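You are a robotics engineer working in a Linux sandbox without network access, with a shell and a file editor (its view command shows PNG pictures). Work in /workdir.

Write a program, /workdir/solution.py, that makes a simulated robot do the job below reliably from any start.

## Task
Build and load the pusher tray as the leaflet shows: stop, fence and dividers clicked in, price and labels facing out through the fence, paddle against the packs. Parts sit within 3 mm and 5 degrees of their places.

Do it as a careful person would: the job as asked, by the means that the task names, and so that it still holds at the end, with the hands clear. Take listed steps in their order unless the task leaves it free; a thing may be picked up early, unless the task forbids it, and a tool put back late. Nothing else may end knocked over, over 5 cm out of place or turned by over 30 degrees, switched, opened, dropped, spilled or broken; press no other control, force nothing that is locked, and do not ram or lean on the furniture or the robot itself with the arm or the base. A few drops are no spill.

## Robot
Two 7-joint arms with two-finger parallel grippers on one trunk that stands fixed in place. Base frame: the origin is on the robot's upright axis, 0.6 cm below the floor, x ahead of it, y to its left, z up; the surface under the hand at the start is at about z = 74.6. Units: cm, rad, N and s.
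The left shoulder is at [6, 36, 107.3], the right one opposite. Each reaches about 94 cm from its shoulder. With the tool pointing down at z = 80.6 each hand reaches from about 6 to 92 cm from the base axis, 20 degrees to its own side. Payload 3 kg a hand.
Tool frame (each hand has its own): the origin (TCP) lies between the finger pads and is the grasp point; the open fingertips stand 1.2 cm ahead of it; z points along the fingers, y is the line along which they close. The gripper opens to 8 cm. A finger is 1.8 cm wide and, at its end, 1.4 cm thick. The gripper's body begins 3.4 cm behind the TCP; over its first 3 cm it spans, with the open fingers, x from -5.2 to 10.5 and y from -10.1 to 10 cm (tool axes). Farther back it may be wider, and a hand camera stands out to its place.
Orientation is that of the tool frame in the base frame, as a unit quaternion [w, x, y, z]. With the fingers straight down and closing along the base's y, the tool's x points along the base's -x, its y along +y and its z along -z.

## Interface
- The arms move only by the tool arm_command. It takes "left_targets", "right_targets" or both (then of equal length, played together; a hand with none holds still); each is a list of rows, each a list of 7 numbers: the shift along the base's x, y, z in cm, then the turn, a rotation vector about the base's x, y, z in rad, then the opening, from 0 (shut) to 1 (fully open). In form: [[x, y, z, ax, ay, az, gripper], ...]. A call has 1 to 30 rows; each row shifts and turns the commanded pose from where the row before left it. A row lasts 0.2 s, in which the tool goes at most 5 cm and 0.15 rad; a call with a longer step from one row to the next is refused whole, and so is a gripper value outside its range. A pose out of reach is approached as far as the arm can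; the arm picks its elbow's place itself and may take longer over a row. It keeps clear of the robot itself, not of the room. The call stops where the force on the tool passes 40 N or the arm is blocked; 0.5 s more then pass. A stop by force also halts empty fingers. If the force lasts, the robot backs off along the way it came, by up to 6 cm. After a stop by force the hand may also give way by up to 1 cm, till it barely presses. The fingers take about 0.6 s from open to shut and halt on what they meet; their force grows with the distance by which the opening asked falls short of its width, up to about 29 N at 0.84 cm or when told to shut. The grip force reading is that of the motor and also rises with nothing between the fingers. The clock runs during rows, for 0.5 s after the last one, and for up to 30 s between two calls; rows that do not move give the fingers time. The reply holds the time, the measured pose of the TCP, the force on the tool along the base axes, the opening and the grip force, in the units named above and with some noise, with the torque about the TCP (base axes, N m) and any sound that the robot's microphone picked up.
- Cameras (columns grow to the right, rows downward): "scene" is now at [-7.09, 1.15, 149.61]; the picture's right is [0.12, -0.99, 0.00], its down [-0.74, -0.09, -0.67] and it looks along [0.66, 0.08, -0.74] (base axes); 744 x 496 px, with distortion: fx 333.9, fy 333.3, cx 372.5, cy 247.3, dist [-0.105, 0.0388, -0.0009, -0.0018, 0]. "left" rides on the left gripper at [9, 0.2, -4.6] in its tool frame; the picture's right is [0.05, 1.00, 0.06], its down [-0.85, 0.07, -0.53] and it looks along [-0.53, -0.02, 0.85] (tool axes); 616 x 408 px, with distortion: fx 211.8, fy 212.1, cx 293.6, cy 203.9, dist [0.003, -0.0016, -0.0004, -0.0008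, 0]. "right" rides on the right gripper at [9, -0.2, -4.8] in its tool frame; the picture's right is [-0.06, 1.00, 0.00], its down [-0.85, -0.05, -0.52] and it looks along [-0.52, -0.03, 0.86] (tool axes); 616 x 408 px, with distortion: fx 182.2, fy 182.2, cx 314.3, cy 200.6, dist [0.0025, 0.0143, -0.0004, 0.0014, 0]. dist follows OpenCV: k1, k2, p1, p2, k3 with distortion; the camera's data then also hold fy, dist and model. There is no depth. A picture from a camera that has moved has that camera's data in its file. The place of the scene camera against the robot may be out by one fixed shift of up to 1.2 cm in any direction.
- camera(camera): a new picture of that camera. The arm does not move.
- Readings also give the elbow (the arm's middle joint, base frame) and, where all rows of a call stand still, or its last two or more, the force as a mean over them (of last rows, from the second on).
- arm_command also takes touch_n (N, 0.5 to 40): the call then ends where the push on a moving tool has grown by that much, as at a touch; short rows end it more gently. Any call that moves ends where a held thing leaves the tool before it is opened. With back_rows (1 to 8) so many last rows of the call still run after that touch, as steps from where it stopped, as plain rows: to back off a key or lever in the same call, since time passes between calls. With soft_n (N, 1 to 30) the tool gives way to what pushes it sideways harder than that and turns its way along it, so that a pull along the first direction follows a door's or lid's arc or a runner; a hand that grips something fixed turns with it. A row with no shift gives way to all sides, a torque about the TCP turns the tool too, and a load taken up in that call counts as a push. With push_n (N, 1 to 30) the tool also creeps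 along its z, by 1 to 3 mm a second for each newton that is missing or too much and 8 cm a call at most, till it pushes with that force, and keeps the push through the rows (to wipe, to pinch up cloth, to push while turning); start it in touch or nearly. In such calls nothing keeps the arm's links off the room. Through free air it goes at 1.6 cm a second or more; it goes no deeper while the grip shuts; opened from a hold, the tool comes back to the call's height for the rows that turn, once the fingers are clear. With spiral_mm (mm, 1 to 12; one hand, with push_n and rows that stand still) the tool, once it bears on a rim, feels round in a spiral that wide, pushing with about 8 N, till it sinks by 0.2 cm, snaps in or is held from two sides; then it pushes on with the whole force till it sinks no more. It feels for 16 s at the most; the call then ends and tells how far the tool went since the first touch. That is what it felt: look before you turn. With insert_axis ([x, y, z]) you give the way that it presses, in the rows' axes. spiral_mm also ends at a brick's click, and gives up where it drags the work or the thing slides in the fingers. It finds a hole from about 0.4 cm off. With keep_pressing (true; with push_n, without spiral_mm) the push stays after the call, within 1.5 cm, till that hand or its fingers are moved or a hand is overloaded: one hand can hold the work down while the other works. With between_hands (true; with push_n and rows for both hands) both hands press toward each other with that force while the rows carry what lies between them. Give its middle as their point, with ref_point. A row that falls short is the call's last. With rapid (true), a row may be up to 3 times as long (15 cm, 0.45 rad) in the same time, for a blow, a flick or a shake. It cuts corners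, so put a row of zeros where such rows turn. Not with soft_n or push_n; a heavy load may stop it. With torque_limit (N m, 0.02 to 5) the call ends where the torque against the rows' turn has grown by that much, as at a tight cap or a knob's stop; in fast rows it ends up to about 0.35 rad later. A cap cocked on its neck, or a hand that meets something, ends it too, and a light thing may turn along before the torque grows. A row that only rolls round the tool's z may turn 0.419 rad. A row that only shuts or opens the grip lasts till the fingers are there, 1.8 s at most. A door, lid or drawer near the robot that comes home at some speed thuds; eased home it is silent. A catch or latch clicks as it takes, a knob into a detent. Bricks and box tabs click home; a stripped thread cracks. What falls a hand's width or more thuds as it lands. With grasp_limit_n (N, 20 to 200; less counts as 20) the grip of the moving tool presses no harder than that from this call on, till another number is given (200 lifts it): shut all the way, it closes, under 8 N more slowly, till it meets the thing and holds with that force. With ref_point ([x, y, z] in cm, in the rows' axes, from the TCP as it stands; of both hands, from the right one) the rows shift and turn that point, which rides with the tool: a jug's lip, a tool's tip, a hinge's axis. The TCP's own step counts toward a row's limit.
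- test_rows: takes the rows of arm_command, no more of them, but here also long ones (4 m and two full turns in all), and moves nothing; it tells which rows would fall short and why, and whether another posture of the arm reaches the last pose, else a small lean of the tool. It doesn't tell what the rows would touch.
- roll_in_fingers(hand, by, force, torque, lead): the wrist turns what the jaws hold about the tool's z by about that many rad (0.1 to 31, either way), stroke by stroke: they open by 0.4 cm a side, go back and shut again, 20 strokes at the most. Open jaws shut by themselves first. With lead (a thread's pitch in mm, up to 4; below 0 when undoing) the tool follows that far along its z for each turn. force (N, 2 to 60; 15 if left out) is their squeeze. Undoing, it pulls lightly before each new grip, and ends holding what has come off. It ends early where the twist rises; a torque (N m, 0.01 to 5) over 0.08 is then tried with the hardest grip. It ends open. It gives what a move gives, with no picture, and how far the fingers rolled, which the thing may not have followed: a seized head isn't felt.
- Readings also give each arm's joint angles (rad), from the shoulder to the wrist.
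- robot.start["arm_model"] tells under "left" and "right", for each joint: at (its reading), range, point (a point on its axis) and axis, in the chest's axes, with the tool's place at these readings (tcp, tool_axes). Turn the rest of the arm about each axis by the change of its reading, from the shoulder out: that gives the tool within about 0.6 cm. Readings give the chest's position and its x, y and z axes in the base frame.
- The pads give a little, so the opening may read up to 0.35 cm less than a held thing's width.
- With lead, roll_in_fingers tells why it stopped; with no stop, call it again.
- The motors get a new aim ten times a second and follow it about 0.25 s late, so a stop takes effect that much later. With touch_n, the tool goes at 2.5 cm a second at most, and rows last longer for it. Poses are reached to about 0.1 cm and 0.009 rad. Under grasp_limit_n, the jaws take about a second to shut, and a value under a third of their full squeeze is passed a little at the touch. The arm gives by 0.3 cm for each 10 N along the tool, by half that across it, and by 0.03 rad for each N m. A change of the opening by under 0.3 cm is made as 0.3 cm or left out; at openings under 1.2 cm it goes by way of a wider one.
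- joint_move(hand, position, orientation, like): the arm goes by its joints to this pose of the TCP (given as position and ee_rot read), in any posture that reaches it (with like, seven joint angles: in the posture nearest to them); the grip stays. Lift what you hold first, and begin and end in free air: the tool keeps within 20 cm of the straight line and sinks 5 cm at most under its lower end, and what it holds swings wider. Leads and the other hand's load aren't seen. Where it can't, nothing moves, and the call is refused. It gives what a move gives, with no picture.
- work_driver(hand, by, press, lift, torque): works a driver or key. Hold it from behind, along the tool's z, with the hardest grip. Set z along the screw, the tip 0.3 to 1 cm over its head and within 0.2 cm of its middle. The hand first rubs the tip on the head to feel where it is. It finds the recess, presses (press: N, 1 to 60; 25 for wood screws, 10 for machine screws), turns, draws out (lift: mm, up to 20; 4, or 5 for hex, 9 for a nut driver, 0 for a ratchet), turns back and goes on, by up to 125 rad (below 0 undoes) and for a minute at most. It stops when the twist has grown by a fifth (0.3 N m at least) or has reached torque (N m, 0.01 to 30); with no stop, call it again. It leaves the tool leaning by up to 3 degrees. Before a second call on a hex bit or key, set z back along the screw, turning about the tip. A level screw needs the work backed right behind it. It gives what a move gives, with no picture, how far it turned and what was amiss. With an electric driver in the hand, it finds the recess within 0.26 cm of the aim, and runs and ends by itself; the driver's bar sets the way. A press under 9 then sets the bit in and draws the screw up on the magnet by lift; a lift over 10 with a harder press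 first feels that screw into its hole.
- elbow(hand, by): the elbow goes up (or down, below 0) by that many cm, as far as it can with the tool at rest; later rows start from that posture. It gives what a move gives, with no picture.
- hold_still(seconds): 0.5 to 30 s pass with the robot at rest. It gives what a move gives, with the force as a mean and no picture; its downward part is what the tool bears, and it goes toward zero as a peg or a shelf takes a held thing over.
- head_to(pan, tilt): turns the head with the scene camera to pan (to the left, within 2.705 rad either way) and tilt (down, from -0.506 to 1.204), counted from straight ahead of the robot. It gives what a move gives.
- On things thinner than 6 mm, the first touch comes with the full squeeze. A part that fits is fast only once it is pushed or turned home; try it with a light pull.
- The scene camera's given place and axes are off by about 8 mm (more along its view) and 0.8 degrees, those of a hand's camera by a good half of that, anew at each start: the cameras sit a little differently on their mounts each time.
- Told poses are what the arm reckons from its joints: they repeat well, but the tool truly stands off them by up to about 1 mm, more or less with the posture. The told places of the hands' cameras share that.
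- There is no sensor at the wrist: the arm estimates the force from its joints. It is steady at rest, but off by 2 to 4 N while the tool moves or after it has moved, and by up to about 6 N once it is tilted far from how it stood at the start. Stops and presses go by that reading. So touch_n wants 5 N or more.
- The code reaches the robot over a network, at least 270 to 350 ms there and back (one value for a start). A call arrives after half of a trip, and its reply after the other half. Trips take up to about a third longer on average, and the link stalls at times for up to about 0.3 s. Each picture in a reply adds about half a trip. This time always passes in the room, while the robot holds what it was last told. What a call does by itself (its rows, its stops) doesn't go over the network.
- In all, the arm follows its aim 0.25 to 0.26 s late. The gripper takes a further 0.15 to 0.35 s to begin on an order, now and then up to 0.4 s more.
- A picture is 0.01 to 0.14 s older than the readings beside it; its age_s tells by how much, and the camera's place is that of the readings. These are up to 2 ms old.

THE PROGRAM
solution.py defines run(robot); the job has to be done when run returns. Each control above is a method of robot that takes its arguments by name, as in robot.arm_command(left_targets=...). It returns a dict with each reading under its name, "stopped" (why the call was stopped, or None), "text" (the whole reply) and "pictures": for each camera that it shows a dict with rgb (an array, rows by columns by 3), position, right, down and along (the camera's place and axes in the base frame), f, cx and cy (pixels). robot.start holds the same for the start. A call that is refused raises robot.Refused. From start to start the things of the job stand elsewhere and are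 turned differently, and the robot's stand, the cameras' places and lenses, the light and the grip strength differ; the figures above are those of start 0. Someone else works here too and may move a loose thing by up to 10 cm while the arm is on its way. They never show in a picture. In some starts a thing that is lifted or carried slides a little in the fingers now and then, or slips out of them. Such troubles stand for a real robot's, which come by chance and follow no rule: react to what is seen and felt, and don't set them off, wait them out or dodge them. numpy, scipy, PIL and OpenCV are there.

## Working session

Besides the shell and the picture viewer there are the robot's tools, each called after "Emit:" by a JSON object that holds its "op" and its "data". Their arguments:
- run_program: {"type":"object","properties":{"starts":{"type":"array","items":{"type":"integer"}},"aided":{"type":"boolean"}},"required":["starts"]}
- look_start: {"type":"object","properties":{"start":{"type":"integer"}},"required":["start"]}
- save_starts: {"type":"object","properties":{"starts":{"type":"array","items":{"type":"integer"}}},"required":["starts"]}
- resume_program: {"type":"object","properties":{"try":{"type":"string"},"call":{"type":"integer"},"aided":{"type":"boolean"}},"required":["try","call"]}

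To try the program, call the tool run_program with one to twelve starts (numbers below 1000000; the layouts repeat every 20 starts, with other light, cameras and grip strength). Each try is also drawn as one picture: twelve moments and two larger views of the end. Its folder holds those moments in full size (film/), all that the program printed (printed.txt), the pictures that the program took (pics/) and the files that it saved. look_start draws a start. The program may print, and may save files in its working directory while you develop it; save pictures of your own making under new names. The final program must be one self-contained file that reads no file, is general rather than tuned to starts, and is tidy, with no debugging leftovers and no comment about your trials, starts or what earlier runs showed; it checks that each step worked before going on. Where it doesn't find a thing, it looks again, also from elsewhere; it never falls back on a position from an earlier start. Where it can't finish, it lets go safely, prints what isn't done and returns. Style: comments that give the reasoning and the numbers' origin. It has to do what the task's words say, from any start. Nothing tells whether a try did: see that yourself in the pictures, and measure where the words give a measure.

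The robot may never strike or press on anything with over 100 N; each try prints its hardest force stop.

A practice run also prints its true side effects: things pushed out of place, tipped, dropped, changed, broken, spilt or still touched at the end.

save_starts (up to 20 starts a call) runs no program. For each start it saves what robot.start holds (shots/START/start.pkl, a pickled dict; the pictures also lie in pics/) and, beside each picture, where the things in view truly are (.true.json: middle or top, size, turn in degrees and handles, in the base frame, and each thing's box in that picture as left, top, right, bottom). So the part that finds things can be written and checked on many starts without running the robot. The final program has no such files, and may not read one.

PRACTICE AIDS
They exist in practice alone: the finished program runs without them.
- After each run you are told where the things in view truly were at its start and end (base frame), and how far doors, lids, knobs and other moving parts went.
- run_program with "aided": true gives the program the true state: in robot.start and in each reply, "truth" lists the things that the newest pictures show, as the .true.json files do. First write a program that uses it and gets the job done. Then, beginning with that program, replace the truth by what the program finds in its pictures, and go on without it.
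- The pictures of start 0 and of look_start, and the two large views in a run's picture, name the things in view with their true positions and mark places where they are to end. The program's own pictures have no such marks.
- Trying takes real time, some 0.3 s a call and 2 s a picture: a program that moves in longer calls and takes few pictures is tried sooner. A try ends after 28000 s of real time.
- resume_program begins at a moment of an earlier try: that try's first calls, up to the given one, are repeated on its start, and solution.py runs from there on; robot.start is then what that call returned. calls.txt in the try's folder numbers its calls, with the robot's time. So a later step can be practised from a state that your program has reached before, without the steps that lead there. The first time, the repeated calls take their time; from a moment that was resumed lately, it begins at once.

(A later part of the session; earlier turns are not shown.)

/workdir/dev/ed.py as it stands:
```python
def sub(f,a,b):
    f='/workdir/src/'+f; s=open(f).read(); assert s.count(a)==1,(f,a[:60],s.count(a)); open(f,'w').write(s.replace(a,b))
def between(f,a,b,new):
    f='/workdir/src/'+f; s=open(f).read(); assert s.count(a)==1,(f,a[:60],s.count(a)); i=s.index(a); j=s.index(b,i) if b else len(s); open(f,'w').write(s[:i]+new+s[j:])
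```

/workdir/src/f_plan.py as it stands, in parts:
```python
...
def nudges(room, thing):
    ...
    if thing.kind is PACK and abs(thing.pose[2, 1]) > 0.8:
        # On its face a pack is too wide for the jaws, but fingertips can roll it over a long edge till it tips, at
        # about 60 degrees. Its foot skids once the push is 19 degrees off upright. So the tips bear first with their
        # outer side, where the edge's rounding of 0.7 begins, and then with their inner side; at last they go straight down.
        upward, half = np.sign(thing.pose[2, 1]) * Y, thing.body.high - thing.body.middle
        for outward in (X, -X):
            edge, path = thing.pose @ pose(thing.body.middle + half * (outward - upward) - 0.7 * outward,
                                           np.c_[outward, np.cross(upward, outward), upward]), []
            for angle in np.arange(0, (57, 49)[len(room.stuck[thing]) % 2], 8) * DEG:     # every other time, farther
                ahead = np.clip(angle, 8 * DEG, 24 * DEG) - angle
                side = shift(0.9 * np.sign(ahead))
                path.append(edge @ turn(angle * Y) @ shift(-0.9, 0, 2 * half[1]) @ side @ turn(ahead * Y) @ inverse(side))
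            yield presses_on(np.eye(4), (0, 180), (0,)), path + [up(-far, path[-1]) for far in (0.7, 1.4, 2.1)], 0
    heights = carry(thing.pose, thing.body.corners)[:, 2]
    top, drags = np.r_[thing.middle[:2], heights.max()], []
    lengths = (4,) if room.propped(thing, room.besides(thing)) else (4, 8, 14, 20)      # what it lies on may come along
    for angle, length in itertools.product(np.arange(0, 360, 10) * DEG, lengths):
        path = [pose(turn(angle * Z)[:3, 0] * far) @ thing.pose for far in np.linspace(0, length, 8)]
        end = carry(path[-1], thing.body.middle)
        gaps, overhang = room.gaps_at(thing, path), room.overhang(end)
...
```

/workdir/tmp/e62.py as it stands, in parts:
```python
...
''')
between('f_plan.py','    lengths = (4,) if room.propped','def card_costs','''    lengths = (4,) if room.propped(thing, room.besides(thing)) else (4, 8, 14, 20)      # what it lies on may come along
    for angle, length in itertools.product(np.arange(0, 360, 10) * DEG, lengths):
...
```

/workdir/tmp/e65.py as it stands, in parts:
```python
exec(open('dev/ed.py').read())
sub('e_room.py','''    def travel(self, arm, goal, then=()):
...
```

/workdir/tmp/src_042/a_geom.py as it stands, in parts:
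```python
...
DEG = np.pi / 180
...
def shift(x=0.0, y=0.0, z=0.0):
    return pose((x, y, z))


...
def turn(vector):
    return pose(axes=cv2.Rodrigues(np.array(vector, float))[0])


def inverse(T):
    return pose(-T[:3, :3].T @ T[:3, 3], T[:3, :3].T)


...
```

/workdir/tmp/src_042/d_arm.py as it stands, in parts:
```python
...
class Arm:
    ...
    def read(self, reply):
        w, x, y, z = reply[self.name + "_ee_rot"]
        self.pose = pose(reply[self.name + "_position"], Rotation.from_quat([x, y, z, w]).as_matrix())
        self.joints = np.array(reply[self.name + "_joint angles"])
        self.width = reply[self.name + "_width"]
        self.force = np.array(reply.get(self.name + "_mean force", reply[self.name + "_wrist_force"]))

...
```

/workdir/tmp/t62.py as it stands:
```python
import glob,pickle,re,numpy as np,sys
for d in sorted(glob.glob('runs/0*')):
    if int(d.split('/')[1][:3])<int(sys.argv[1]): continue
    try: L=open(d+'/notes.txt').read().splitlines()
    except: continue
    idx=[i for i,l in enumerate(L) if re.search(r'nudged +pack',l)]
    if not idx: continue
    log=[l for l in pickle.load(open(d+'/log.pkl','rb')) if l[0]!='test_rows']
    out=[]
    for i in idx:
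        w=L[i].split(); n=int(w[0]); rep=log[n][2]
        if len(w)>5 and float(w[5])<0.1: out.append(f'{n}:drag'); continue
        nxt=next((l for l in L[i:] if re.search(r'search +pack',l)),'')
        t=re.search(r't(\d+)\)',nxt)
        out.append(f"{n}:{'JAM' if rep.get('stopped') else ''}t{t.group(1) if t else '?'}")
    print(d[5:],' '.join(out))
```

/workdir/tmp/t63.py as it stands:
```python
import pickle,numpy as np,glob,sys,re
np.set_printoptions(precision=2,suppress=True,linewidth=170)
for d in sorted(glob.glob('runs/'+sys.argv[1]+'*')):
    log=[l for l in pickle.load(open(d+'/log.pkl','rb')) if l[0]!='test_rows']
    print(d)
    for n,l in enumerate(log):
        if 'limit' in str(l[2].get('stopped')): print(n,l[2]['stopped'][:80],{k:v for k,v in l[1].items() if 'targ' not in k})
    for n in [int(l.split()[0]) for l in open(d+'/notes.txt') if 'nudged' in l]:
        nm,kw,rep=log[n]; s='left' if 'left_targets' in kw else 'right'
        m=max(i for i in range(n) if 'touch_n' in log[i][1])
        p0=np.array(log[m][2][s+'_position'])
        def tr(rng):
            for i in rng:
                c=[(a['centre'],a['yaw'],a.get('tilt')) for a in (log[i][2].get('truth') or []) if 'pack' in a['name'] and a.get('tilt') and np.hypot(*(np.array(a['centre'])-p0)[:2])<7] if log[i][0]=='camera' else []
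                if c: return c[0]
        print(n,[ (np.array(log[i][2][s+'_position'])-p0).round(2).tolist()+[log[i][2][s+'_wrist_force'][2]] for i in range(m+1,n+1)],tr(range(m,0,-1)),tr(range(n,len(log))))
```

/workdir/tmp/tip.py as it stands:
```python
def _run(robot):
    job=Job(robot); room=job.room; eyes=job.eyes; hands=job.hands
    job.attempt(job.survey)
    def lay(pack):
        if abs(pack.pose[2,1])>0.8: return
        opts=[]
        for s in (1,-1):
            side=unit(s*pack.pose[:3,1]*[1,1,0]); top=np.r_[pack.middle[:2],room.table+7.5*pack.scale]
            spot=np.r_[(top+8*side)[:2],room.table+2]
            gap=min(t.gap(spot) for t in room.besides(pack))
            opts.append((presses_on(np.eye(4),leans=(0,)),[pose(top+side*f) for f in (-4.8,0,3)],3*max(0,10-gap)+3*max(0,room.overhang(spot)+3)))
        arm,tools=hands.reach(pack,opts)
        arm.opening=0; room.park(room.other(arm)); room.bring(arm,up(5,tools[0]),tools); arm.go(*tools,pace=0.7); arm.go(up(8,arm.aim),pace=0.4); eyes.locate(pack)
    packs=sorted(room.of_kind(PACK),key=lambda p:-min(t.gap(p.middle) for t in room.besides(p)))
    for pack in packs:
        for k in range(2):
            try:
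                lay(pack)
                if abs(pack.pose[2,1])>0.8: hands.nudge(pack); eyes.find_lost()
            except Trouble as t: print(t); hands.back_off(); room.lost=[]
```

Emit:
{"op": "run_program", "data": {"starts": [217], "aided": true}}

```text
start 217: the program ran to its end; ended at 620 s after 248 calls; force stops 0; side effects: none; picture: runs/052_start217/film.png
truly, at the start (base frame, cm): pusher track middle [73.2, -13.0, 75.1], turned 76.0 degrees; pusher paddle middle [86.7, 16.7, 77.6], turned -80.0 degrees; coil spring middle [59.2, -35.1, 76.0], turned 48.0 degrees; sprout price card middle [50.3, -30.5, 77.1], turned -79.0 degrees; slim sprout pack middle [65.9, -42.2, 78.7], turned -143.0 degrees; slim sprout pack middle [72.6, 12.3, 78.7], turned -96.0 degrees; slim sprout pack middle [78.2, 35.2, 78.7], turned 133.0 degrees; rear stop middle [53.5, -57.7, 74.9], turned -96.0 degrees; clear fence middle [61.5, 9.0, 74.7], turned -21.0 degrees; lane divider middle [52.7, -11.6, 76.7], turned -93.0 degrees; lane divider middle [59.2, -10.4, 76.7], turned -83.0 degrees; card holder middle [50.1, -30.5, 74.9], turned -79.0 degrees; spring holder middle [59.2, -35.1, 74.9], turned -132.0 degrees
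truly, at the end (base frame, cm): pusher track middle [73.2, -13.0, 75.1], turned 76.0 degrees; pusher paddle middle [89.1, 17.4, 77.6], turned -35.0 degrees; coil spring middle [59.2, -35.1, 76.0], turned 48.0 degrees; sprout price card middle [50.3, -30.5, 77.1], turned -79.0 degrees; slim sprout pack middle [71.1, -54.0, 76.3], turned -140.0 degrees; slim sprout pack middle [82.9, 10.7, 76.3], turned -83.0 degrees; slim sprout pack middle [67.7, 28.8, 76.3], turned 128.0 degrees; rear stop middle [53.5, -57.7, 74.9], turned -96.0 degrees; clear fence middle [61.5, 9.0, 74.7], turned -21.0 degrees; lane divider middle [52.7, -11.6, 76.7], turned -93.0 degrees; lane divider middle [59.2, -10.4, 76.7], turned -83.0 degrees; spring holder middle [59.2, -35.1, 74.9], turned -132.0 degrees; card holder middle [50.1, -30.5, 74.9], turned -79.0 degrees; leaflet middle [96.7, -19.0, 88.3], turned -104.0 degrees
no hand can get at the pack
```

```bash
cd /workdir && grep -E " T(foot|side)|search +pack|!!!" runs/052*/notes.txt | awk '$1>55' | sed 's/  */ /g; s/sup.*err//; s/^ //' | cut -d' ' -f3-
```

```text
search pack (-0.02 -0.04 -0.06|90 t90) 
Tside -2.46 4.85 1.58 8.20 -3.28 2.26 4.44 0.00
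Tside -1.92 4.85 -1.91 4.70 -2.99 2.66 5.34 0.00
Tside -1.19 5.06 -1.52 6.00 -2.56 3.16 6.44 0.00
Tside -0.42 5.16 -0.44 7.60 -2.13 3.56 7.24 0.00
Tside 0.37 5.17 0.44 7.60 -1.69 3.86 7.84 0.00
Tside 1.28 5.21 -0.44 1.30 -1.20 3.46 7.14 0.00
Tside 2.16 5.42 0.54 3.20 -0.18 2.95 5.94 0.00
Tside 3.10 5.24 -0.55 0.80 0.24 2.25 4.44 0.00
Tside 4.04 5.17 -0.50 1.00 0.24 2.25 4.44 0.00
Tside 4.95 4.95 -1.28 1.50 0.24 2.25 4.44 0.00
Tside 5.84 4.59 -1.76 1.30 0.24 2.25 4.44 0.00
search pack (-0.07 -0.09 -0.14|90 t90) 
search pack (-0.01 0.02 -0.17|88 t90) 
search pack (0.41 0.38 -0.06|90 t90) 
Tside -2.22 4.84 -1.37 5.60 -3.35 2.27 4.44 0.00
Tside -1.61 4.82 -3.66 6.41 -2.99 2.76 5.44 0.00
Tside -0.89 5.01 -1.01 6.00 -2.57 3.16 6.44 0.00
Tside -0.22 5.12 -4.77 5.61 -2.14 3.56 7.24 0.00
Tside 0.50 5.10 -1.42 6.10 -1.64 3.86 7.94 0.00
Tside 1.30 5.18 -1.49 0.10 -1.38 2.26 4.44 0.00
Tside 2.18 5.28 -0.82 0.00 -1.38 2.26 4.44 0.00
Tside 3.15 5.34 -2.00 0.60 -1.38 2.26 4.44 0.00
Tside 4.08 5.15 -1.75 0.60 -1.38 2.26 4.44 0.00
Tside 5.04 4.94 -3.42 -0.49 -1.38 2.26 4.44 0.00
Tside 5.85 4.63 -2.00 1.00 -1.38 2.26 4.44 0.00
search pack (-0.46 -0.04 -0.05|92 t90) 
search pack (-0.08 -0.06 -0.06|90 t90) 
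search pack (0.05 0.03 -0.08|93 t90) 
no hand can get at the pack
no hand can get at the pack
search pack (0.07 -0.01 -0.08|90 t90) 
Tside -2.41 4.89 1.37 4.20 -3.33 2.28 4.44 0.00
Tside -1.81 4.86 -1.16 6.00 -3.04 2.78 5.44 0.00
Tside -1.14 5.12 1.18 3.70 -2.62 3.18 6.44 0.00
Tside -0.38 5.22 -0.07 4.20 -2.12 3.58 7.24 0.00
Tside 0.42 5.18 1.55 1.90 -1.76 3.88 7.94 0.00
Tside 1.26 5.30 0.12 0.30 -1.33 3.28 6.74 0.00
Tside 2.22 5.42 -0.95 1.20 0.02 2.28 4.44 0.00
Tside 3.13 5.36 1.88 0.50 0.02 2.28 4.44 0.00
Tside 4.08 5.17 0.55 -2.20 0.02 2.28 4.44 0.00
Tside 4.99 5.06 0.68 -1.50 0.02 2.28 4.44 0.00
Tside 5.88 4.68 0.73 -0.80 0.02 2.28 4.44 0.00
search pack (0.10 -0.03 -0.04|90 t90) 
no hand can get at the pack
```

```bash
cd /workdir && cat > tmp/e.py <<'EOF'
exec(open('dev/ed.py').read())
sub('f_plan.py','np.arange(0, (57, 49)[len(room.stuck[thing]) % 2], 8) * DEG:     # every other time, farther','np.arange(0, 65, 8) * DEG:')
sub('f_plan.py','path.append(edge @ turn(angle * Y) @ shift(-0.9, 0, 2 * half[1]) @ side @ turn(ahead * Y) @ inverse(side))',
 'rolled = edge @ shift(0.7 * angle, 0, 0.7) @ turn(angle * Y)\n                path.append(rolled @ shift(-1.6, 0, 2 * half[1] - 0.7) @ side @ turn(ahead * Y) @ inverse(side))')
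EOF
python tmp/e.py; sed -i 's/for k in range(2)/for k in range(3)/' tmp/tip.py; sh dev/build.sh tmp/tip.py
```

```text
(no output)
```

Emit:
{"op": "run_program", "data": {"starts": [217,8,245], "aided": true}}

```text
start 217: the program ran to its end; ended at 1193 s after 364 calls; force stops 8, the hardest at 56 N; side effects: none; picture: runs/053_start217/film.png
truly, at the start (base frame, cm): pusher track middle [73.2, -13.0, 75.1], turned 76.0 degrees; pusher paddle middle [86.7, 16.7, 77.6], turned -80.0 degrees; coil spring middle [59.2, -35.1, 76.0], turned 48.0 degrees; sprout price card middle [50.3, -30.5, 77.1], turned -79.0 degrees; slim sprout pack middle [65.9, -42.2, 78.7], turned -143.0 degrees; slim sprout pack middle [72.6, 12.3, 78.7], turned -96.0 degrees; slim sprout pack middle [78.2, 35.2, 78.7], turned 133.0 degrees; rear stop middle [53.5, -57.7, 74.9], turned -96.0 degrees; clear fence middle [61.5, 9.0, 74.7], turned -21.0 degrees; lane divider middle [52.7, -11.6, 76.7], turned -93.0 degrees; lane divider middle [59.2, -10.4, 76.7], turned -83.0 degrees; card holder middle [50.1, -30.5, 74.9], turned -79.0 degrees; spring holder middle [59.2, -35.1, 74.9], turned -132.0 degrees
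truly, at the end (base frame, cm): pusher track middle [73.2, -13.0, 75.1], turned 76.0 degrees; pusher paddle middle [89.1, 17.1, 77.6], turned -36.0 degrees; coil spring middle [59.2, -35.1, 76.0], turned 48.0 degrees; sprout price card middle [50.3, -30.5, 77.1], turned -79.0 degrees; slim sprout pack middle [71.7, -55.9, 76.3], turned -139.0 degrees; slim sprout pack middle [79.6, 22.1, 76.3], turned -90.0 degrees; slim sprout pack middle [67.1, 30.6, 76.3], turned 131.0 degrees; rear stop middle [53.5, -57.7, 74.9], turned -96.0 degrees; clear fence middle [61.5, 9.0, 74.7], turned -21.0 degrees; lane divider middle [52.7, -11.6, 76.7], turned -93.0 degrees; lane divider middle [59.2, -10.4, 76.7], turned -83.0 degrees; spring holder middle [59.2, -35.1, 74.9], turned -132.0 degrees; card holder middle [50.1, -30.5, 74.9], turned -79.0 degrees; leaflet middle [96.7, -19.0, 88.3], turned -104.0 degrees
None

start 8: the program ran to its end; ended at 820 s after 259 calls; force stops 5, the hardest at 60 N; side effects: none; picture: runs/053_start8/film.png
truly, at the start (base frame, cm): pusher track middle [51.4, 3.5, 74.0], turned -93.0 degrees; pusher paddle middle [60.3, -15.4, 76.4], turned -35.0 degrees; coil spring middle [50.5, -25.3, 74.9], turned 88.0 degrees; sprout price card middle [39.4, -25.3, 75.9], turned -120.0 degrees; slim sprout pack middle [74.4, 28.4, 77.5], turned 124.0 degrees; slim sprout pack middle [53.6, 25.0, 77.5], turned 88.0 degrees; slim sprout pack middle [60.0, 40.9, 77.5], turned 44.0 degrees; rear stop middle [38.9, 28.1, 73.8], turned 40.0 degrees; clear fence middle [58.1, -42.2, 73.6], turned 41.0 degrees; lane divider middle [34.5, 5.6, 75.6], turned -101.0 degrees; lane divider middle [39.8, 1.1, 75.6], turned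 -83.0 degrees; spring holder middle [50.5, -25.3, 73.8], turned -92.0 degrees; card holder middle [39.2, -25.2, 73.8], turned -120.0 degrees; leaflet middle [82.3, -3.4, 86.7], turned -98.0 degrees
truly, at the end (base frame, cm): pusher track middle [51.4, 3.5, 74.0], turned -93.0 degrees; pusher paddle middle [60.3, -15.4, 76.4], turned -35.0 degrees; coil spring middle [50.5, -25.3, 74.9], turned 88.0 degrees; sprout price card middle [39.4, -25.3, 75.9], turned -120.0 degrees; slim sprout pack middle [63.9, 8.9, 75.2], turned 128.0 degrees; slim sprout pack middle [66.3, 28.9, 75.2], turned 87.0 degrees; slim sprout pack middle [59.4, 41.5, 76.9], turned 134.0 degrees; rear stop middle [38.9, 28.1, 73.8], turned 40.0 degrees; clear fence middle [58.1, -42.2, 73.6], turned 41.0 degrees; lane divider middle [34.5, 5.6, 75.6], turned -101.0 degrees; lane divider middle [39.8, 1.1, 75.6], turned -83.0 degrees; leaflet middle [82.3, -3.4, 86.7], turned -98.0 degrees
None

start 245: the program ran to its end; ended at 807 s after 245 calls; force stops 1, the hardest at 52 N; side effects: none; picture: runs/053_start245/film.png
truly, at the start (base frame, cm): pusher track middle [66.4, -9.7, 74.3], turned -75.0 degrees; pusher paddle middle [69.6, -30.8, 76.9], turned -145.0 degrees; coil spring middle [62.9, -35.7, 75.3], turned 103.0 degrees; sprout price card middle [55.4, 25.0, 76.4], turned 28.0 degrees; slim sprout pack middle [57.1, 14.2, 78.1], turned 128.0 degrees; slim sprout pack middle [49.9, -35.4, 78.1], turned 121.0 degrees; slim sprout pack middle [55.8, 35.0, 78.1], turned -124.0 degrees; rear stop middle [81.0, -44.0, 74.1], turned 157.0 degrees; clear fence middle [42.1, 16.5, 73.9], turned -79.0 degrees; lane divider middle [45.7, -10.5,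 76.0], turned -86.0 degrees; lane divider middle [54.0, -4.1, 76.0], turned -80.0 degrees; card holder middle [55.4, 24.9, 74.1], turned 28.0 degrees; spring holder middle [62.9, -35.7, 74.1], turned -80.0 degrees
truly, at the end (base frame, cm): pusher track middle [66.4, -9.7, 74.3], turned -75.0 degrees; pusher paddle middle [69.6, -30.8, 76.9], turned -145.0 degrees; coil spring middle [63.1, -35.8, 75.3], turned 100.0 degrees; sprout price card middle [55.1, 24.8, 76.4], turned 25.0 degrees; slim sprout pack middle [70.0, 18.8, 77.5], turned 45.0 degrees; slim sprout pack middle [49.2, -24.7, 77.5], turned 40.0 degrees; slim sprout pack middle [65.2, 29.1, 77.5], turned -47.0 degrees; rear stop middle [81.0, -44.0, 74.1], turned 157.0 degrees; clear fence middle [42.1, 16.5, 73.9], turned -79.0 degrees; lane divider middle [45.7, -10.5, 76.0], turned -86.0 degrees; lane divider middle [54.0, -4.1, 76.0], turned -80.0 degrees; card holder middle [55.2, 24.5, 74.1], turned 25.0 degrees; leaflet middle [89.0, -8.2, 85.7], turned -75.0 degrees
None
```

```bash
cd /workdir && python tmp/t62.py 53;  python tmp/t63.py 053 | cut -c1-150
```

```text
053_start217 66:JAMt90 132:JAMt90 150:JAMt90 230:drag 255:JAMt90 272:JAMt90 306:JAMt90 323:JAMt90 341:JAMt90
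053_start245 69:JAMt90 87:t93 132:t93 189:drag 207:t93
053_start8 66:drag 83:drag 100:JAMt93 132:JAMt90 151:drag 170:drag 201:JAMt90 218:JAMt90 236:JAMt90
runs/053_start217
66 stopped in row 26 (left hand): the force on the tool passed its limit at 56 N (t {}
132 stopped in row 26 (left hand): the force on the tool passed its limit at 52 N (t {}
150 stopped in row 26 (left hand): the force on the tool passed its limit at 51 N (t {}
255 stopped in row 26 (left hand): the force on the tool passed its limit at 50 N (t {}
272 stopped in row 26 (left hand): the force on the tool passed its limit at 52 N (t {}
306 stopped in row 26 (right hand): the force on the tool passed its limit at 50 N ( {}
323 stopped in row 26 (right hand): the force on the tool passed its limit at 51 N ( {}
341 stopped in row 26 (right hand): the force on the tool passed its limit at 53 N ( {}
66 [[-3.4, 4.25, 0.12, 5.5]] ([69.2, 27.2, 76.3], 131.0, 90) ([66.1, 31.4, 76.3], 131.0, 90)
132 [[4.48, -4.69, 0.15, 5.5]] ([66.1, 31.4, 76.3], 131.0, 90) ([70.5, 26.8, 76.3], 131.0, 90)
150 [[-3.26, 4.2, 0.12, 5.0]] ([70.5, 26.8, 76.3], 131.0, 90) ([67.1, 30.6, 76.3], 131.0, 90)
230 [[-3.91, 0.06, -0.02, 5.8]] ([82.3, 11.7, 76.3], -90.0, 90) ([78.4, 11.7, 76.3], -90.0, 90)
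255 [[0.39, 5.47, 0.12, 5.8]] ([78.4, 11.7, 76.3], -90.0, 90) ([78.9, 16.8, 76.3], -90.0, 90)
272 [[0.37, 5.58, 0.09, 6.4]] ([78.9, 16.8, 76.3], -90.0, 90) ([79.6, 22.1, 76.3], -90.0, 90)
306 [[-3.99, -3.86, 0.14, 2.9]] ([74.2, -51.5, 76.3], -138.0, 90) ([70.6, -55.4, 76.3], -138.0, 90)
323 [[5.01, 3.81, 0.14, 3.9]] ([70.6, -55.4, 76.3], -138.0, 90) ([75.4, -51.8, 76.3], -138.0, 90)
341 [[-4.02, -4.13, 0.14, 5.5]] ([75.4, -51.8, 76.3], -138.0, 90) ([71.7, -55.9, 76.3], -139.0, 90)
runs/053_start245
69 stopped in row 29 (left hand): the force on the tool passed its limit at 52 N (t {}
69 [[-4.84, 2.57, 0.18, 3.0]] ([55.2, -28.8, 75.6], 153.0, 90) ([50.3, -26.5, 75.6], 152.0, 90)
87 [[5.31, -2.86, -3.02, 1.2]] ([50.3, -26.5, 75.6], 152.0, 90) ([54.3, -28.6, 77.5], 60.0, 93)
132 [[3.55, -4.8, -3.07, 0.2]] ([66.9, 21.7, 75.6], 127.0, 90) ([69.5, 18.4, 77.5], 31.0, 93)
189 [[3.78, 1.3, -0.01, 6.2]] ([63.5, 29.4, 75.6], -163.0, 90) ([67.2, 30.7, 75.6], -163.0, 90)
207 [[5.67, 1.81, -3.06, 1.0]] ([67.2, 30.7, 75.6], -163.0, 90) ([71.3, 31.9, 77.5], -74.0, 93)
runs/053_start8
100 stopped in row 24 (left hand): the force on the tool passed its limit at 43 N (t {}
132 stopped in row 24 (left hand): the force on the tool passed its limit at 50 N (t {}
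201 stopped in row 24 (left hand): the force on the tool passed its limit at 50 N (t {}
218 stopped in row 24 (left hand): the force on the tool passed its limit at 59 N (t {}
236 stopped in row 24 (left hand): the force on the tool passed its limit at 60 N (t {}
66 [[-3.01, 2.58, -0.01, 4.9]] ([67.2, 33.4, 75.2], 44.0, 90) ([64.1, 36.1, 75.2], 44.0, 90)
83 [[-7.43, 2.75, -0.01, 5.9]] ([64.1, 36.1, 75.2], 44.0, 90) None
100 [[4.86, 4.49, -0.41, -1.3]] ([56.6, 38.9, 75.2], 44.0, 90) ([59.4, 41.5, 76.9], 134.0, 93)
132 [[4.14, -4.78, 0.15, 3.3]] ([64.4, 20.0, 75.2], 129.0, 90) ([68.4, 15.2, 75.2], 128.0, 90)
151 [[-1.96, -3.29, -0.02, 6.0]] ([68.4, 15.2, 75.2], 128.0, 90) ([66.4, 11.9, 75.2], 128.0, 90)
170 [[-2.43, -3.07, -0.02, 6.0]] ([66.4, 11.9, 75.2], 128.0, 90) ([63.9, 8.9, 75.2], 128.0, 90)
201 [[0.06, -5.6, 0.15, 2.4]] ([65.2, 24.5, 75.2], 88.0, 90) ([65.1, 18.9, 75.2], 87.0, 90)
218 [[0.68, 5.35, 0.18, 3.7]] ([65.1, 18.9, 75.2], 87.0, 90) ([65.6, 24.0, 75.2], 87.0, 90)
236 [[0.67, 5.28, 0.14, 5.0]] ([65.6, 24.0, 75.2], 87.0, 90) ([66.3, 28.9, 75.2], 87.0, 90)
```

```bash
cd /workdir && cp tmp/f_plan_keep.py src/f_plan.py && sh dev/final.sh && wc solution.py && grep -n "read_card\|# DEV" solution.py; python -c "import ast;ast.parse(open('solution.py').read())"; awk 'length>120' solution.py | wc -l; cat dev/final.sh; wc -l src/*.py
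```

```text
  2447  16706 135251 solution.py
  2447  16706 135251 solution.py
37
#!/bin/sh
cd /workdir; python - <<'P'
import glob
parts=[''.join(l for l in open(f) if not l.rstrip().endswith('# DEV')).strip('\n') for f in sorted(glob.glob('src/*.py'))]
s=open('dev/head.txt').read()+'\n\n\n'.join(parts)+'\n'
assert 'DEV' not in s and 'note(' not in s and 'TEST' not in s
open('solution.py','w').write(s)
P
python -m py_compile solution.py; wc solution.py
   149 src/a_geom.py
   185 src/b_parts.py
   429 src/c_vision.py
   237 src/d_arm.py
   210 src/e_room.py
   215 src/f_plan.py
   402 src/g_eyes.py
   373 src/h_hands.py
   246 src/i_job.py
  2446 total
```

```bash
cd /workdir && sed -n 1,360p solution.py
```

```text
"""Builds and loads the pusher tray.

The parts are found by fitting models of their shapes and colours to the pictures of all three
cameras, whose small mounting errors are measured on the way. Each part is then picked up, turned
or passed to the other hand if need be, measured in the fingers against the track, and lowered into
its seat by feel. Fence, stop and dividers are pressed till they are heard to click; the other parts
are checked by eye. A step that goes wrong starts over from what is then seen.
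"""
import collections
import copy
import itertools

import cv2
import numpy as np
from scipy.linalg import block_diag
from scipy.spatial import ConvexHull
from scipy.spatial.distance import cdist
from scipy.spatial.transform import Rotation

# ---------------------------------------------------------------------------------------------
# Geometry. Lengths are in cm, angles in rad; a pose is a 4 x 4 matrix.
# ---------------------------------------------------------------------------------------------

X, Y, Z = np.eye(3)
DEG = np.pi / 180


def unit(v):
    v = np.asarray(v, float)
    return v / np.maximum(np.linalg.norm(v, axis=-1, keepdims=True), 1e-12)


def pose(at=(0, 0, 0), axes=np.eye(3)):
    T = np.eye(4)
    T[:3, :3], T[:3, 3] = axes, at
    return T


def shift(x=0.0, y=0.0, z=0.0):
    return pose((x, y, z))


def up(height, T):
    return shift(z=height) @ T


def turn(vector):
    return pose(axes=cv2.Rodrigues(np.array(vector, float))[0])


def inverse(T):
    return pose(-T[:3, :3].T @ T[:3, 3], T[:3, :3].T)


def carry(T, points):
    return np.asarray(points, float) @ T[:3, :3].T + T[:3, 3]


def step_between(A, B):
    """Shift and rotation vector, along the base's axes, that take pose A to pose B."""
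    return np.r_[B[:3, 3] - A[:3, 3], Rotation.from_matrix(B[:3, :3] @ A[:3, :3].T).as_rotvec()]


def stepped(T, step):
    return pose(T[:3, 3] + step[:3], turn(step[3:6])[:3, :3] @ T[:3, :3])


def apart(A, B):
    """Distance and angle between two poses."""
    step = step_between(A, B)
    return np.linalg.norm(step[:3]), np.linalg.norm(step[3:])


def box(x, y, z):
    """Corners of a box; each argument is a (low, high) pair or a half width."""
    return np.array(list(itertools.product(*[(-a, a) if np.isscalar(a) else a for a in (x, y, z)])), float)


def lattice(x, y, z):
    """Points a quarter of a centimetre apart all through such a box."""
    corners = box(x, y, z)
    return box(*[np.linspace(low, high, 1 + int(4 * (high - low))) for low, high in zip(corners[0], corners[-1])])


class Solid:
    """The convex hull of some points."""

    def __init__(self, corners):
        self.corners = np.asarray(corners, float)
        self.low, self.high = self.corners.min(axis=0), self.corners.max(axis=0)
        hull = ConvexHull(self.corners)
        planes = np.unique(hull.equations.round(6) + 0.0, axis=0)
        self.normals, self.offsets, self.volume = planes[:, :3], planes[:, 3], hull.volume

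    def gap(self, points):
        """Distance of points from the solid, below zero inside; exact for a box, else never too long."""
        faces = (points @ self.normals.T + self.offsets).max(axis=-1)
        bounds = np.linalg.norm(points - np.clip(points, self.low, self.high), axis=-1)
        return np.where(bounds > 0, np.maximum(faces, bounds), faces)

    def edges(self):
        """Both ends of each sharp edge, and the normals of its two faces."""
        on = abs(self.corners @ self.normals.T + self.offsets) < 1e-3
        for i, j in itertools.combinations(range(len(self.normals)), 2):
            ends = self.corners[on[:, i] & on[:, j]]
            if len(ends) >= 2:
                order = np.argsort(ends @ np.cross(self.normals[i], self.normals[j]))
                yield ends[order[0]], ends[order[-1]], self.normals[i], self.normals[j]

    def hides(self, eye, points, grown):
        """Whether the line from the eye to each point passes through the solid, grown by so much."""
        a = self.normals @ eye + self.offsets - grown
        b = points @ self.normals.T + self.offsets - grown
        cut = a / np.where(abs(a - b) < 1e-9, 1e-9, a - b)
        enter = np.where(a > 0, cut, 0).max(axis=1)
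        leave = np.where(b > 0, cut, 1).min(axis=1)
        return (enter < leave) & ~((a > 0) & (b > 0)).any(axis=1)


class Shape:
    """A union of solids, with points strung along those of its edges that can show in a picture."""

    def __init__(self, hulls, spacing):
        self.set_solids(hulls)
        rows = []
        ring = (np.arange(24) + 0.37) * np.pi / 12
        for number, (a, b, n1, n2) in enumerate(e for s in self.solids for e in s.edges()):
            count = int(np.linalg.norm(b - a) / spacing)
            along = unit(b - a)
            around = 0.02 * (np.outer(np.cos(ring), n1) + np.outer(np.sin(ring), np.cross(along, n1)))
            points = a + np.outer((np.arange(count) + 0.5) / max(count, 1), b - a)
            # Where two solids meet flush, half or all of a small ring round the edge is inside
            # the union, and there is no edge to be seen.
            inside = (self.gap(points[:, None] + around) < 0).sum(axis=1)
            rows += [np.r_[p, along, n1, n2, number] for p in points[~np.isin(inside, (12, 24))]]
        rows = np.array(rows)
        self.points, self.along = rows[:, 0:3], rows[:, 3:6]
        self.faces, self.edge = rows[:, 6:12].reshape(-1, 2, 3), rows[:, 12].astype(int)

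    def set_solids(self, hulls):
        self.solids = [Solid(h) for h in hulls]
        self.corners = np.vstack([s.corners for s in self.solids])
        self.low, self.high = self.corners.min(axis=0), self.corners.max(axis=0)
        self.middle = (self.low + self.high) / 2
        self.radius = np.linalg.norm(self.corners - self.middle, axis=1).max()

    def scaled(self, scale):
        shape = copy.copy(self)
        shape.set_solids([s.corners * scale for s in self.solids])
        shape.points = self.points * scale
        return shape

    def gap(self, points):
        return np.min([s.gap(points) for s in self.solids], axis=0)

    def hides(self, eye, points, grown):
        return np.any([s.hides(eye, points, grown) for s in self.solids], axis=0)


# ---------------------------------------------------------------------------------------------
# The kit. Sizes are those of a kit whose track is 30 cm long; all of its parts grow and shrink
# together, so one scale, measured on the track, fits them to the kit on the table. Each part's
# frame has z up as in the finished tray.
# ---------------------------------------------------------------------------------------------

ALL_ROUND = np.zeros(3)
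ONE_WAY = [np.eye(4)]
TWO_WAYS = [np.eye(4), turn(np.pi * Z)]

# A patch, seen along the normal, has a higher tint (by about the contrast) than it would after the flip.
Mark = collections.namedtuple("Mark", "patch normal weights contrast flip")


class Kind:
    """A sort of thing.

    body: the solids that it fills. look: those whose edges show, if they differ.
    paint: how strongly it shows its colour, as (hull, shade, normal) in the order of drawing; a
    hull with a normal shows from that side only. plain: whether its whole outline is of that colour.
    blot: the radius over which its colour is averaged in a search.
    ways: the turns that leave it as good as before.
    pinches: where the fingers can take it, as (point, closing axis, width, cost).
    mark: what tells it from itself turned round, where its outline does not.
    """

    def __init__(self, name, colour, body, look=None, paint=None, plain=True, blot=1.3, ways=ONE_WAY,
                 pinches=(), mark=None, spacing=0.3):
        self.name, self.colour, self.plain, self.blot = name, colour, plain, blot
        self.ways, self.pinches, self.mark = ways, pinches, mark
        self.paint = paint or [(np.array(hull), 1.0, ALL_ROUND) for hull in look or body]
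        self.body = Shape(body, spacing)
        self.look = Shape(look, spacing) if look else self.body
        self.rests = list(self.ways_to_rest())

    def ways_to_rest(self):
        """Poses on a level top at z = 0: one for each face of the hull under the centre of mass."""
        solids = self.body.solids
        centre = np.average([s.corners.mean(axis=0) for s in solids], 0, [s.volume for s in solids])
        hull, found = Solid(self.body.corners), []
        for i in np.argsort(hull.normals[:, 2]):
            down, offset = hull.normals[i], hull.offsets[i]
            foot = centre - down * (down @ centre + offset)
            slope = np.linalg.norm(np.cross(hull.normals, down), axis=1)
            steady = (hull.normals @ foot + hull.offsets < 1e-4 - 0.15 * slope).all()
            if steady and not any(carry(way, down) @ old > 0.99 for way in self.ways for old in found):
                found.append(down)
                along = unit(np.cross(Y if abs(down[1]) < 0.7 else Z, -down))
                yield shift(z=-offset) @ pose(axes=[along, np.cross(-down, along), -down])


def rail(z):
    """The rail's head, tapered at its rear end."""
    outline = [(-12.9, 1.1), (7.5, 1.1), (8.5, 0.7)]
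    return np.array([(x, side * y, height) for x, y in outline for side in (-1, 1) for height in z])


def rounded(x, y, cut, z):
    """A box with its upright edges cut off."""
    return np.vstack([box(x, y - cut, z), box(x - cut, y, z)])


SLAB = box(14.98, 6.58, (0.2, 1.2))
TRACK = Kind("track", "dark",
             [box(15, 6.6, (0, 1.2)), box((-12.9, 6), 3.2, (1.2, 1.95)), rail((1.2, 1.95))],
             [SLAB, rail((1.65, 1.95))], [(SLAB, 1.0, ALL_ROUND), (rail((1.95,)), 0.1, Z)], blot=4.0)
PADDLE = Kind("paddle", "red",
              [box((-2.5, -2.1), 3.6, (1.0, 7.2)), box(2.5, 2, (0, 1.2)), box((-0.9, 2.5), 1.5, (1.2, 2.4))],
              pinches=[((-2.3, 0, 6.7), X, 0.4, 0), ((-2.3, 2.6, 5.5), X, 0.4, 1), ((-2.3, -2.6, 5.5), X, 0.4, 1),
                       ((1.5, 0, 2.75), Y, 3.0, 0.5), ((1.5, 0, 1.6), Y, 4.0, 1),
                       ((-1.6, 0, -0.2), Y, 4.0, 1), ((0.3, 0, -0.1), Y, 4.0, 1)])
# Let go on its plate's top edge, some 20 degrees past the balance, the paddle topples onto the plate.
PADDLE_TOPPLING = shift(z=7.12) @ turn(-140 * DEG * Y)
SPRING = Kind("spring", "red", [box(1.3, 1, 1.3)],
              [[(1.3 * np.cos(a), y, 1.3 * np.sin(a)) for a in np.arange(20) * 18 * DEG for y in (-1, 1)]],
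              paint=[(box(0.6, (y, y), 0.6), 0.6, y * Y) for y in (-1, 1)], plain=False,
              ways=[way @ turn(k * 90 * DEG * Y) for way in TWO_WAYS for k in range(4)],
              pinches=[((0, 0, 1.35), Y, 2.0, 0)] + [((0, y, z), X, 2.6, 1) for y in (-0.8, 0.8) for z in (-0.7, 0, 0.7)],
              spacing=0.2)
# Round the card's slot the fence has two walls, and looks twice as blue.
FENCE = Kind("fence", "clear", [box(0.6, 4, (0, 4.4))], ways=TWO_WAYS,
             paint=[(box(0.6, 4, (0, 4.4)), 0.4, ALL_ROUND), (box(0.15, 3.1, (1.4, 4.4)), 0.8, ALL_ROUND)],
             pinches=[((0, y, z), X, 1.2, 0.1 * abs(y)) for y in (-1.5, 0, 1.5) for z in (1.2, 3.2)]
             + [((x, y, 2.2), Z, 4.4, 0.02 * abs(y)) for x in (-1.1, 1.1) for y in (-3, -1.5, 0, 1.5, 3)],
             mark=Mark(lattice(0, 2.6, (3.35, 4.05)), X, (-1, 0, 1), 0.04, shift(z=4.4) @ turn(np.pi * Y)))
STOP = Kind("stop", "yellow", [box(0.8, 4, (0, 1.4)), box(0.8, 1.6, (1.4, 3.4))],
            [box(0.76, 3.96, (0.04, 1.36)), box(0.76, 1.56, (1.36, 3.36))], ways=TWO_WAYS,
            pinches=[((x, 0, 3.1), Y, 3.2, 0) for x in (-0.9, 0, 0.9)] + [((0, 0, 2.8), X, 1.6, 0)])
# The side with the price has a green band along its top; the back is blank.
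CARD = Kind("price card", "green", [box(3, 0.1, (0, 5.4))], plain=False,
            paint=[(box(2.9, (-0.1, -0.1), (3.9, 5.3)), 0.6, -Y)], pinches=[((0, 0, 4.7), Y, 0.2, 0)],
            mark=Mark(lattice(2.6, 0, (4.15, 5.15)), -Y, (-1, 1, 0), 0.12, turn(np.pi * Z)))
DIVIDER = Kind("divider", "green",
               [box(11.5, 0.6, (0, 0.8)), box(8.6, 0.3, (4.5, 5.4)),
                np.vstack([box(11, 0.2, (0.8, 1)), box(10, 0.2, (1, 4.6)), box(9.2, 0.2, (1, 5.3))])],
               ways=TWO_WAYS, spacing=0.4, pinches=[((x, 0, 5.1), Y, 0.6, 0.2 * abs(x)) for x in (-6, -3, 0, 3, 6)]
               + [((x, y, 2.7), Z, 5.4, 0.1 * abs(x)) for x in (-7.5, -5, 5, 7.5) for y in (-1.1, 1.1)])
# A pack is a tub of leaves with a flange. Its label hangs from a white flap on the lid.
PACK_TAPER = 0.5    # it is so much thinner at its foot than at its top
TUB = rounded(3.5, 1.65, 0.5, (0, 9.4))
FLAP, LABEL = box((-3.65, 2.9), (-2.4, 0.15), (9.45, 9.5)), box((-3.65, 2.9), (-2.35, -2.3), (1.4, 9.45))
PACK = Kind("pack", "leaves", [box(4.25, 2.3, (0, 9.5))], [TUB, FLAP, LABEL], plain=False,
            paint=[(TUB, 0.7, ALL_ROUND), (TUB[TUB[:, 2] > 0], 0.6, Z), (LABEL, 0.15, -Y),
                   (box((-2.8, 2.1), (-2.35, -2.35), (5.6, 7.7)), 0.8, -Y), (FLAP, 0.0, Z)],
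            pinches=[((0, 0, 9.2), Y, 4.6, 0)] + [((x, 0, z), Y, 4.6, 3) for x in (-3.1, 3.1) for z in (0.9, 8.6)],
            mark=Mark(lattice(2.4, (-1.6, -0.6), (9.5, 9.5)), Z, (0, 0, 1), 0.45, turn(np.pi * Z)))
SPRING_HOLDER = Kind("spring holder", "blue", [box(6, 2.2, (0, 1.6))], ways=TWO_WAYS)
CARD_HOLDER = Kind("card holder", "blue", [box(4.5, 2, (0, 1.6))],
                   pinches=[((x, 0, 1.7), Y, 4.0, 0) for x in (-4, -3, 3, 4)])
# The leaflet leans back by 30 degrees from the middle of its lower edge. Its nine drawings are
# given as (y, z, half width, half height, darkness).
LEANING = turn(30 * DEG * Y)
PAGE = carry(LEANING, box((0, 0.2), 20.6, (0.1, 31.2)))
DRAWINGS = [(12.7, 22.7, 4.5, 1.7, 1.0), (0.5, 22.7, 3.9, 1.6, 0.5), (-13.5, 21, 4.9, 1.6, 0.45),
            (13, 13, 3.9, 1.6, 0.45), (-1.9, 12.7, 3.5, 1.6, 0.45), (-12.7, 13.8, 3.2, 2.4, 0.7),
            (13.8, 4.8, 2.5, 1.9, 0.8), (-0.3, 5.1, 4.9, 2.5, 1.0), (-14, 4.9, 6.1, 2.5, 0.9)]
LEAFLET = Kind("leaflet", "print", [np.vstack([PAGE * 1.03 - 0.5 * X, box((0, 19.5), 21.4, (0, 0.3))])], [PAGE],
               [(PAGE, 0.0, -X)] + [(carry(LEANING, box(0, width, height) + (0, y, z)), shade, -X)
                                    for y, z, width, height, shade in DRAWINGS],
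               plain=False, blot=7.0, spacing=1.0)


SPRING_IN_HOLDER, CARD_IN_HOLDER = shift(z=2.0), shift(z=0.4)

# Where the leaflet puts each part, in the track's frame: x runs from the fence to the rear.
FACING_OUT = turn(-90 * DEG * Z)
SLAB_TOP, SOCKET_FLOOR, LANE_FLOOR = 1.2, 0.6, 1.95
PADDLE_ENTRY = shift(11.7, 0, SLAB_TOP)     # 0.7 behind the rail's end
PADDLE_BACK = shift(8.3, 0, SLAB_TOP)       # 0.2 before the stop, which leaves room for fingers between the packs
PADDLE_SEAT = shift(3.35, 0, SLAB_TOP)      # 0.2 ahead of the drawing, which leaves air between it and the packs
SPRING_IN_PADDLE = shift(0.85, 0, 2.5)
FENCE_SEAT, STOP_SEAT = shift(-13.8, 0, SOCKET_FLOOR), shift(11.8, 0, SOCKET_FLOOR)
CARD_SEAT = FENCE_SEAT @ shift(z=1.4) @ FACING_OUT
DIVIDER_SEATS = [shift(-1.2, y, SOCKET_FLOOR) for y in (5.4, -5.4)]
PACK_SEATS = [shift(x, 0, LANE_FLOOR) @ FACING_OUT for x in (-10.85, -6.05, -1.35)]
PACK_PITCH, PACK_TO_PADDLE = 4.6, 4.8       # between their middles when they touch
# Where fingertips push the paddle. They push low down, or it would tilt and jam: on its cup; on its plate,
# just so high that the hand passes over the dividers; and on its spring, just above the stop.
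ON_CUP, ON_PLATE, ON_SPRING = (2.5, 0, 1.4), (-2.5, 0, 2.2), (2.0, 0, 3.1)
# How far the spring goes into the paddle, the card into the fence, and a pack past the paddle's top.
CUP_DEPTH, SLOT_DEPTH, LANE_DEPTH = 1.2, 3.0, 6.5


class Thing:
    """One thing on the table, in a hand or in the tray."""

    def __init__(self, kind, scale, at):
        self.kind, self.pose = kind, at
        self.base = None        # the thing that it sits in, if it is not on the bare table
        self.resize(scale)

    def resize(self, scale):
        self.scale = scale
        self.body, self.look = self.kind.body.scaled(scale), self.kind.look.scaled(scale)

    def moved(self, at):
        other = copy.copy(self)
        other.pose = at
        return other

    def sized(self, T):
        """A pose given for the nominal kit, for this kit."""
        return pose(T[:3, 3] * self.scale, T[:3, :3])

    def resting(self, rest, spot, angle):
        """Its pose in one of its ways to rest, turned by that angle, with its middle over the spot."""
        rest = self.sized(rest)
        return pose(spot) @ turn(angle * Z) @ pose(carry(rest, self.body.middle) * [-1, -1, 0]) @ rest

    @property
    def middle(self):
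        return carry(self.pose, self.body.middle)

    @property
    def carrier(self):
        """The thing on the table in which this one sits, or else itself."""
        return self.base.carrier if self.base else self

    def gap(self, points):
        return self.body.gap(carry(inverse(self.pose), points))

    def off(self, place):
        """How far the thing's middle is from where it would be at that place, and by what angle."""
        angle = min(apart(self.pose, place @ way)[1] for way in self.kind.ways)
        return np.linalg.norm(self.middle - carry(place, self.body.middle)), angle


# ---------------------------------------------------------------------------------------------
# Seeing. A thing is first found by its colour and outline, then measured by its edges.
# ---------------------------------------------------------------------------------------------


def ramp(value, none, full):
    return np.clip((value - none) / (full - none), 0, 1)


# A colour is a list of tests on the logarithms of red, green and blue, the table's grey being
# zero: (weights, the value that fails, the value that passes). The first test also tells the
# inside of an outline from the outside.
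COLOURS = {
    "red": [((1, -1, 0), 0.3, 0.6), ((1, -1.5, 0.5), 0.15, 0.35)],
```

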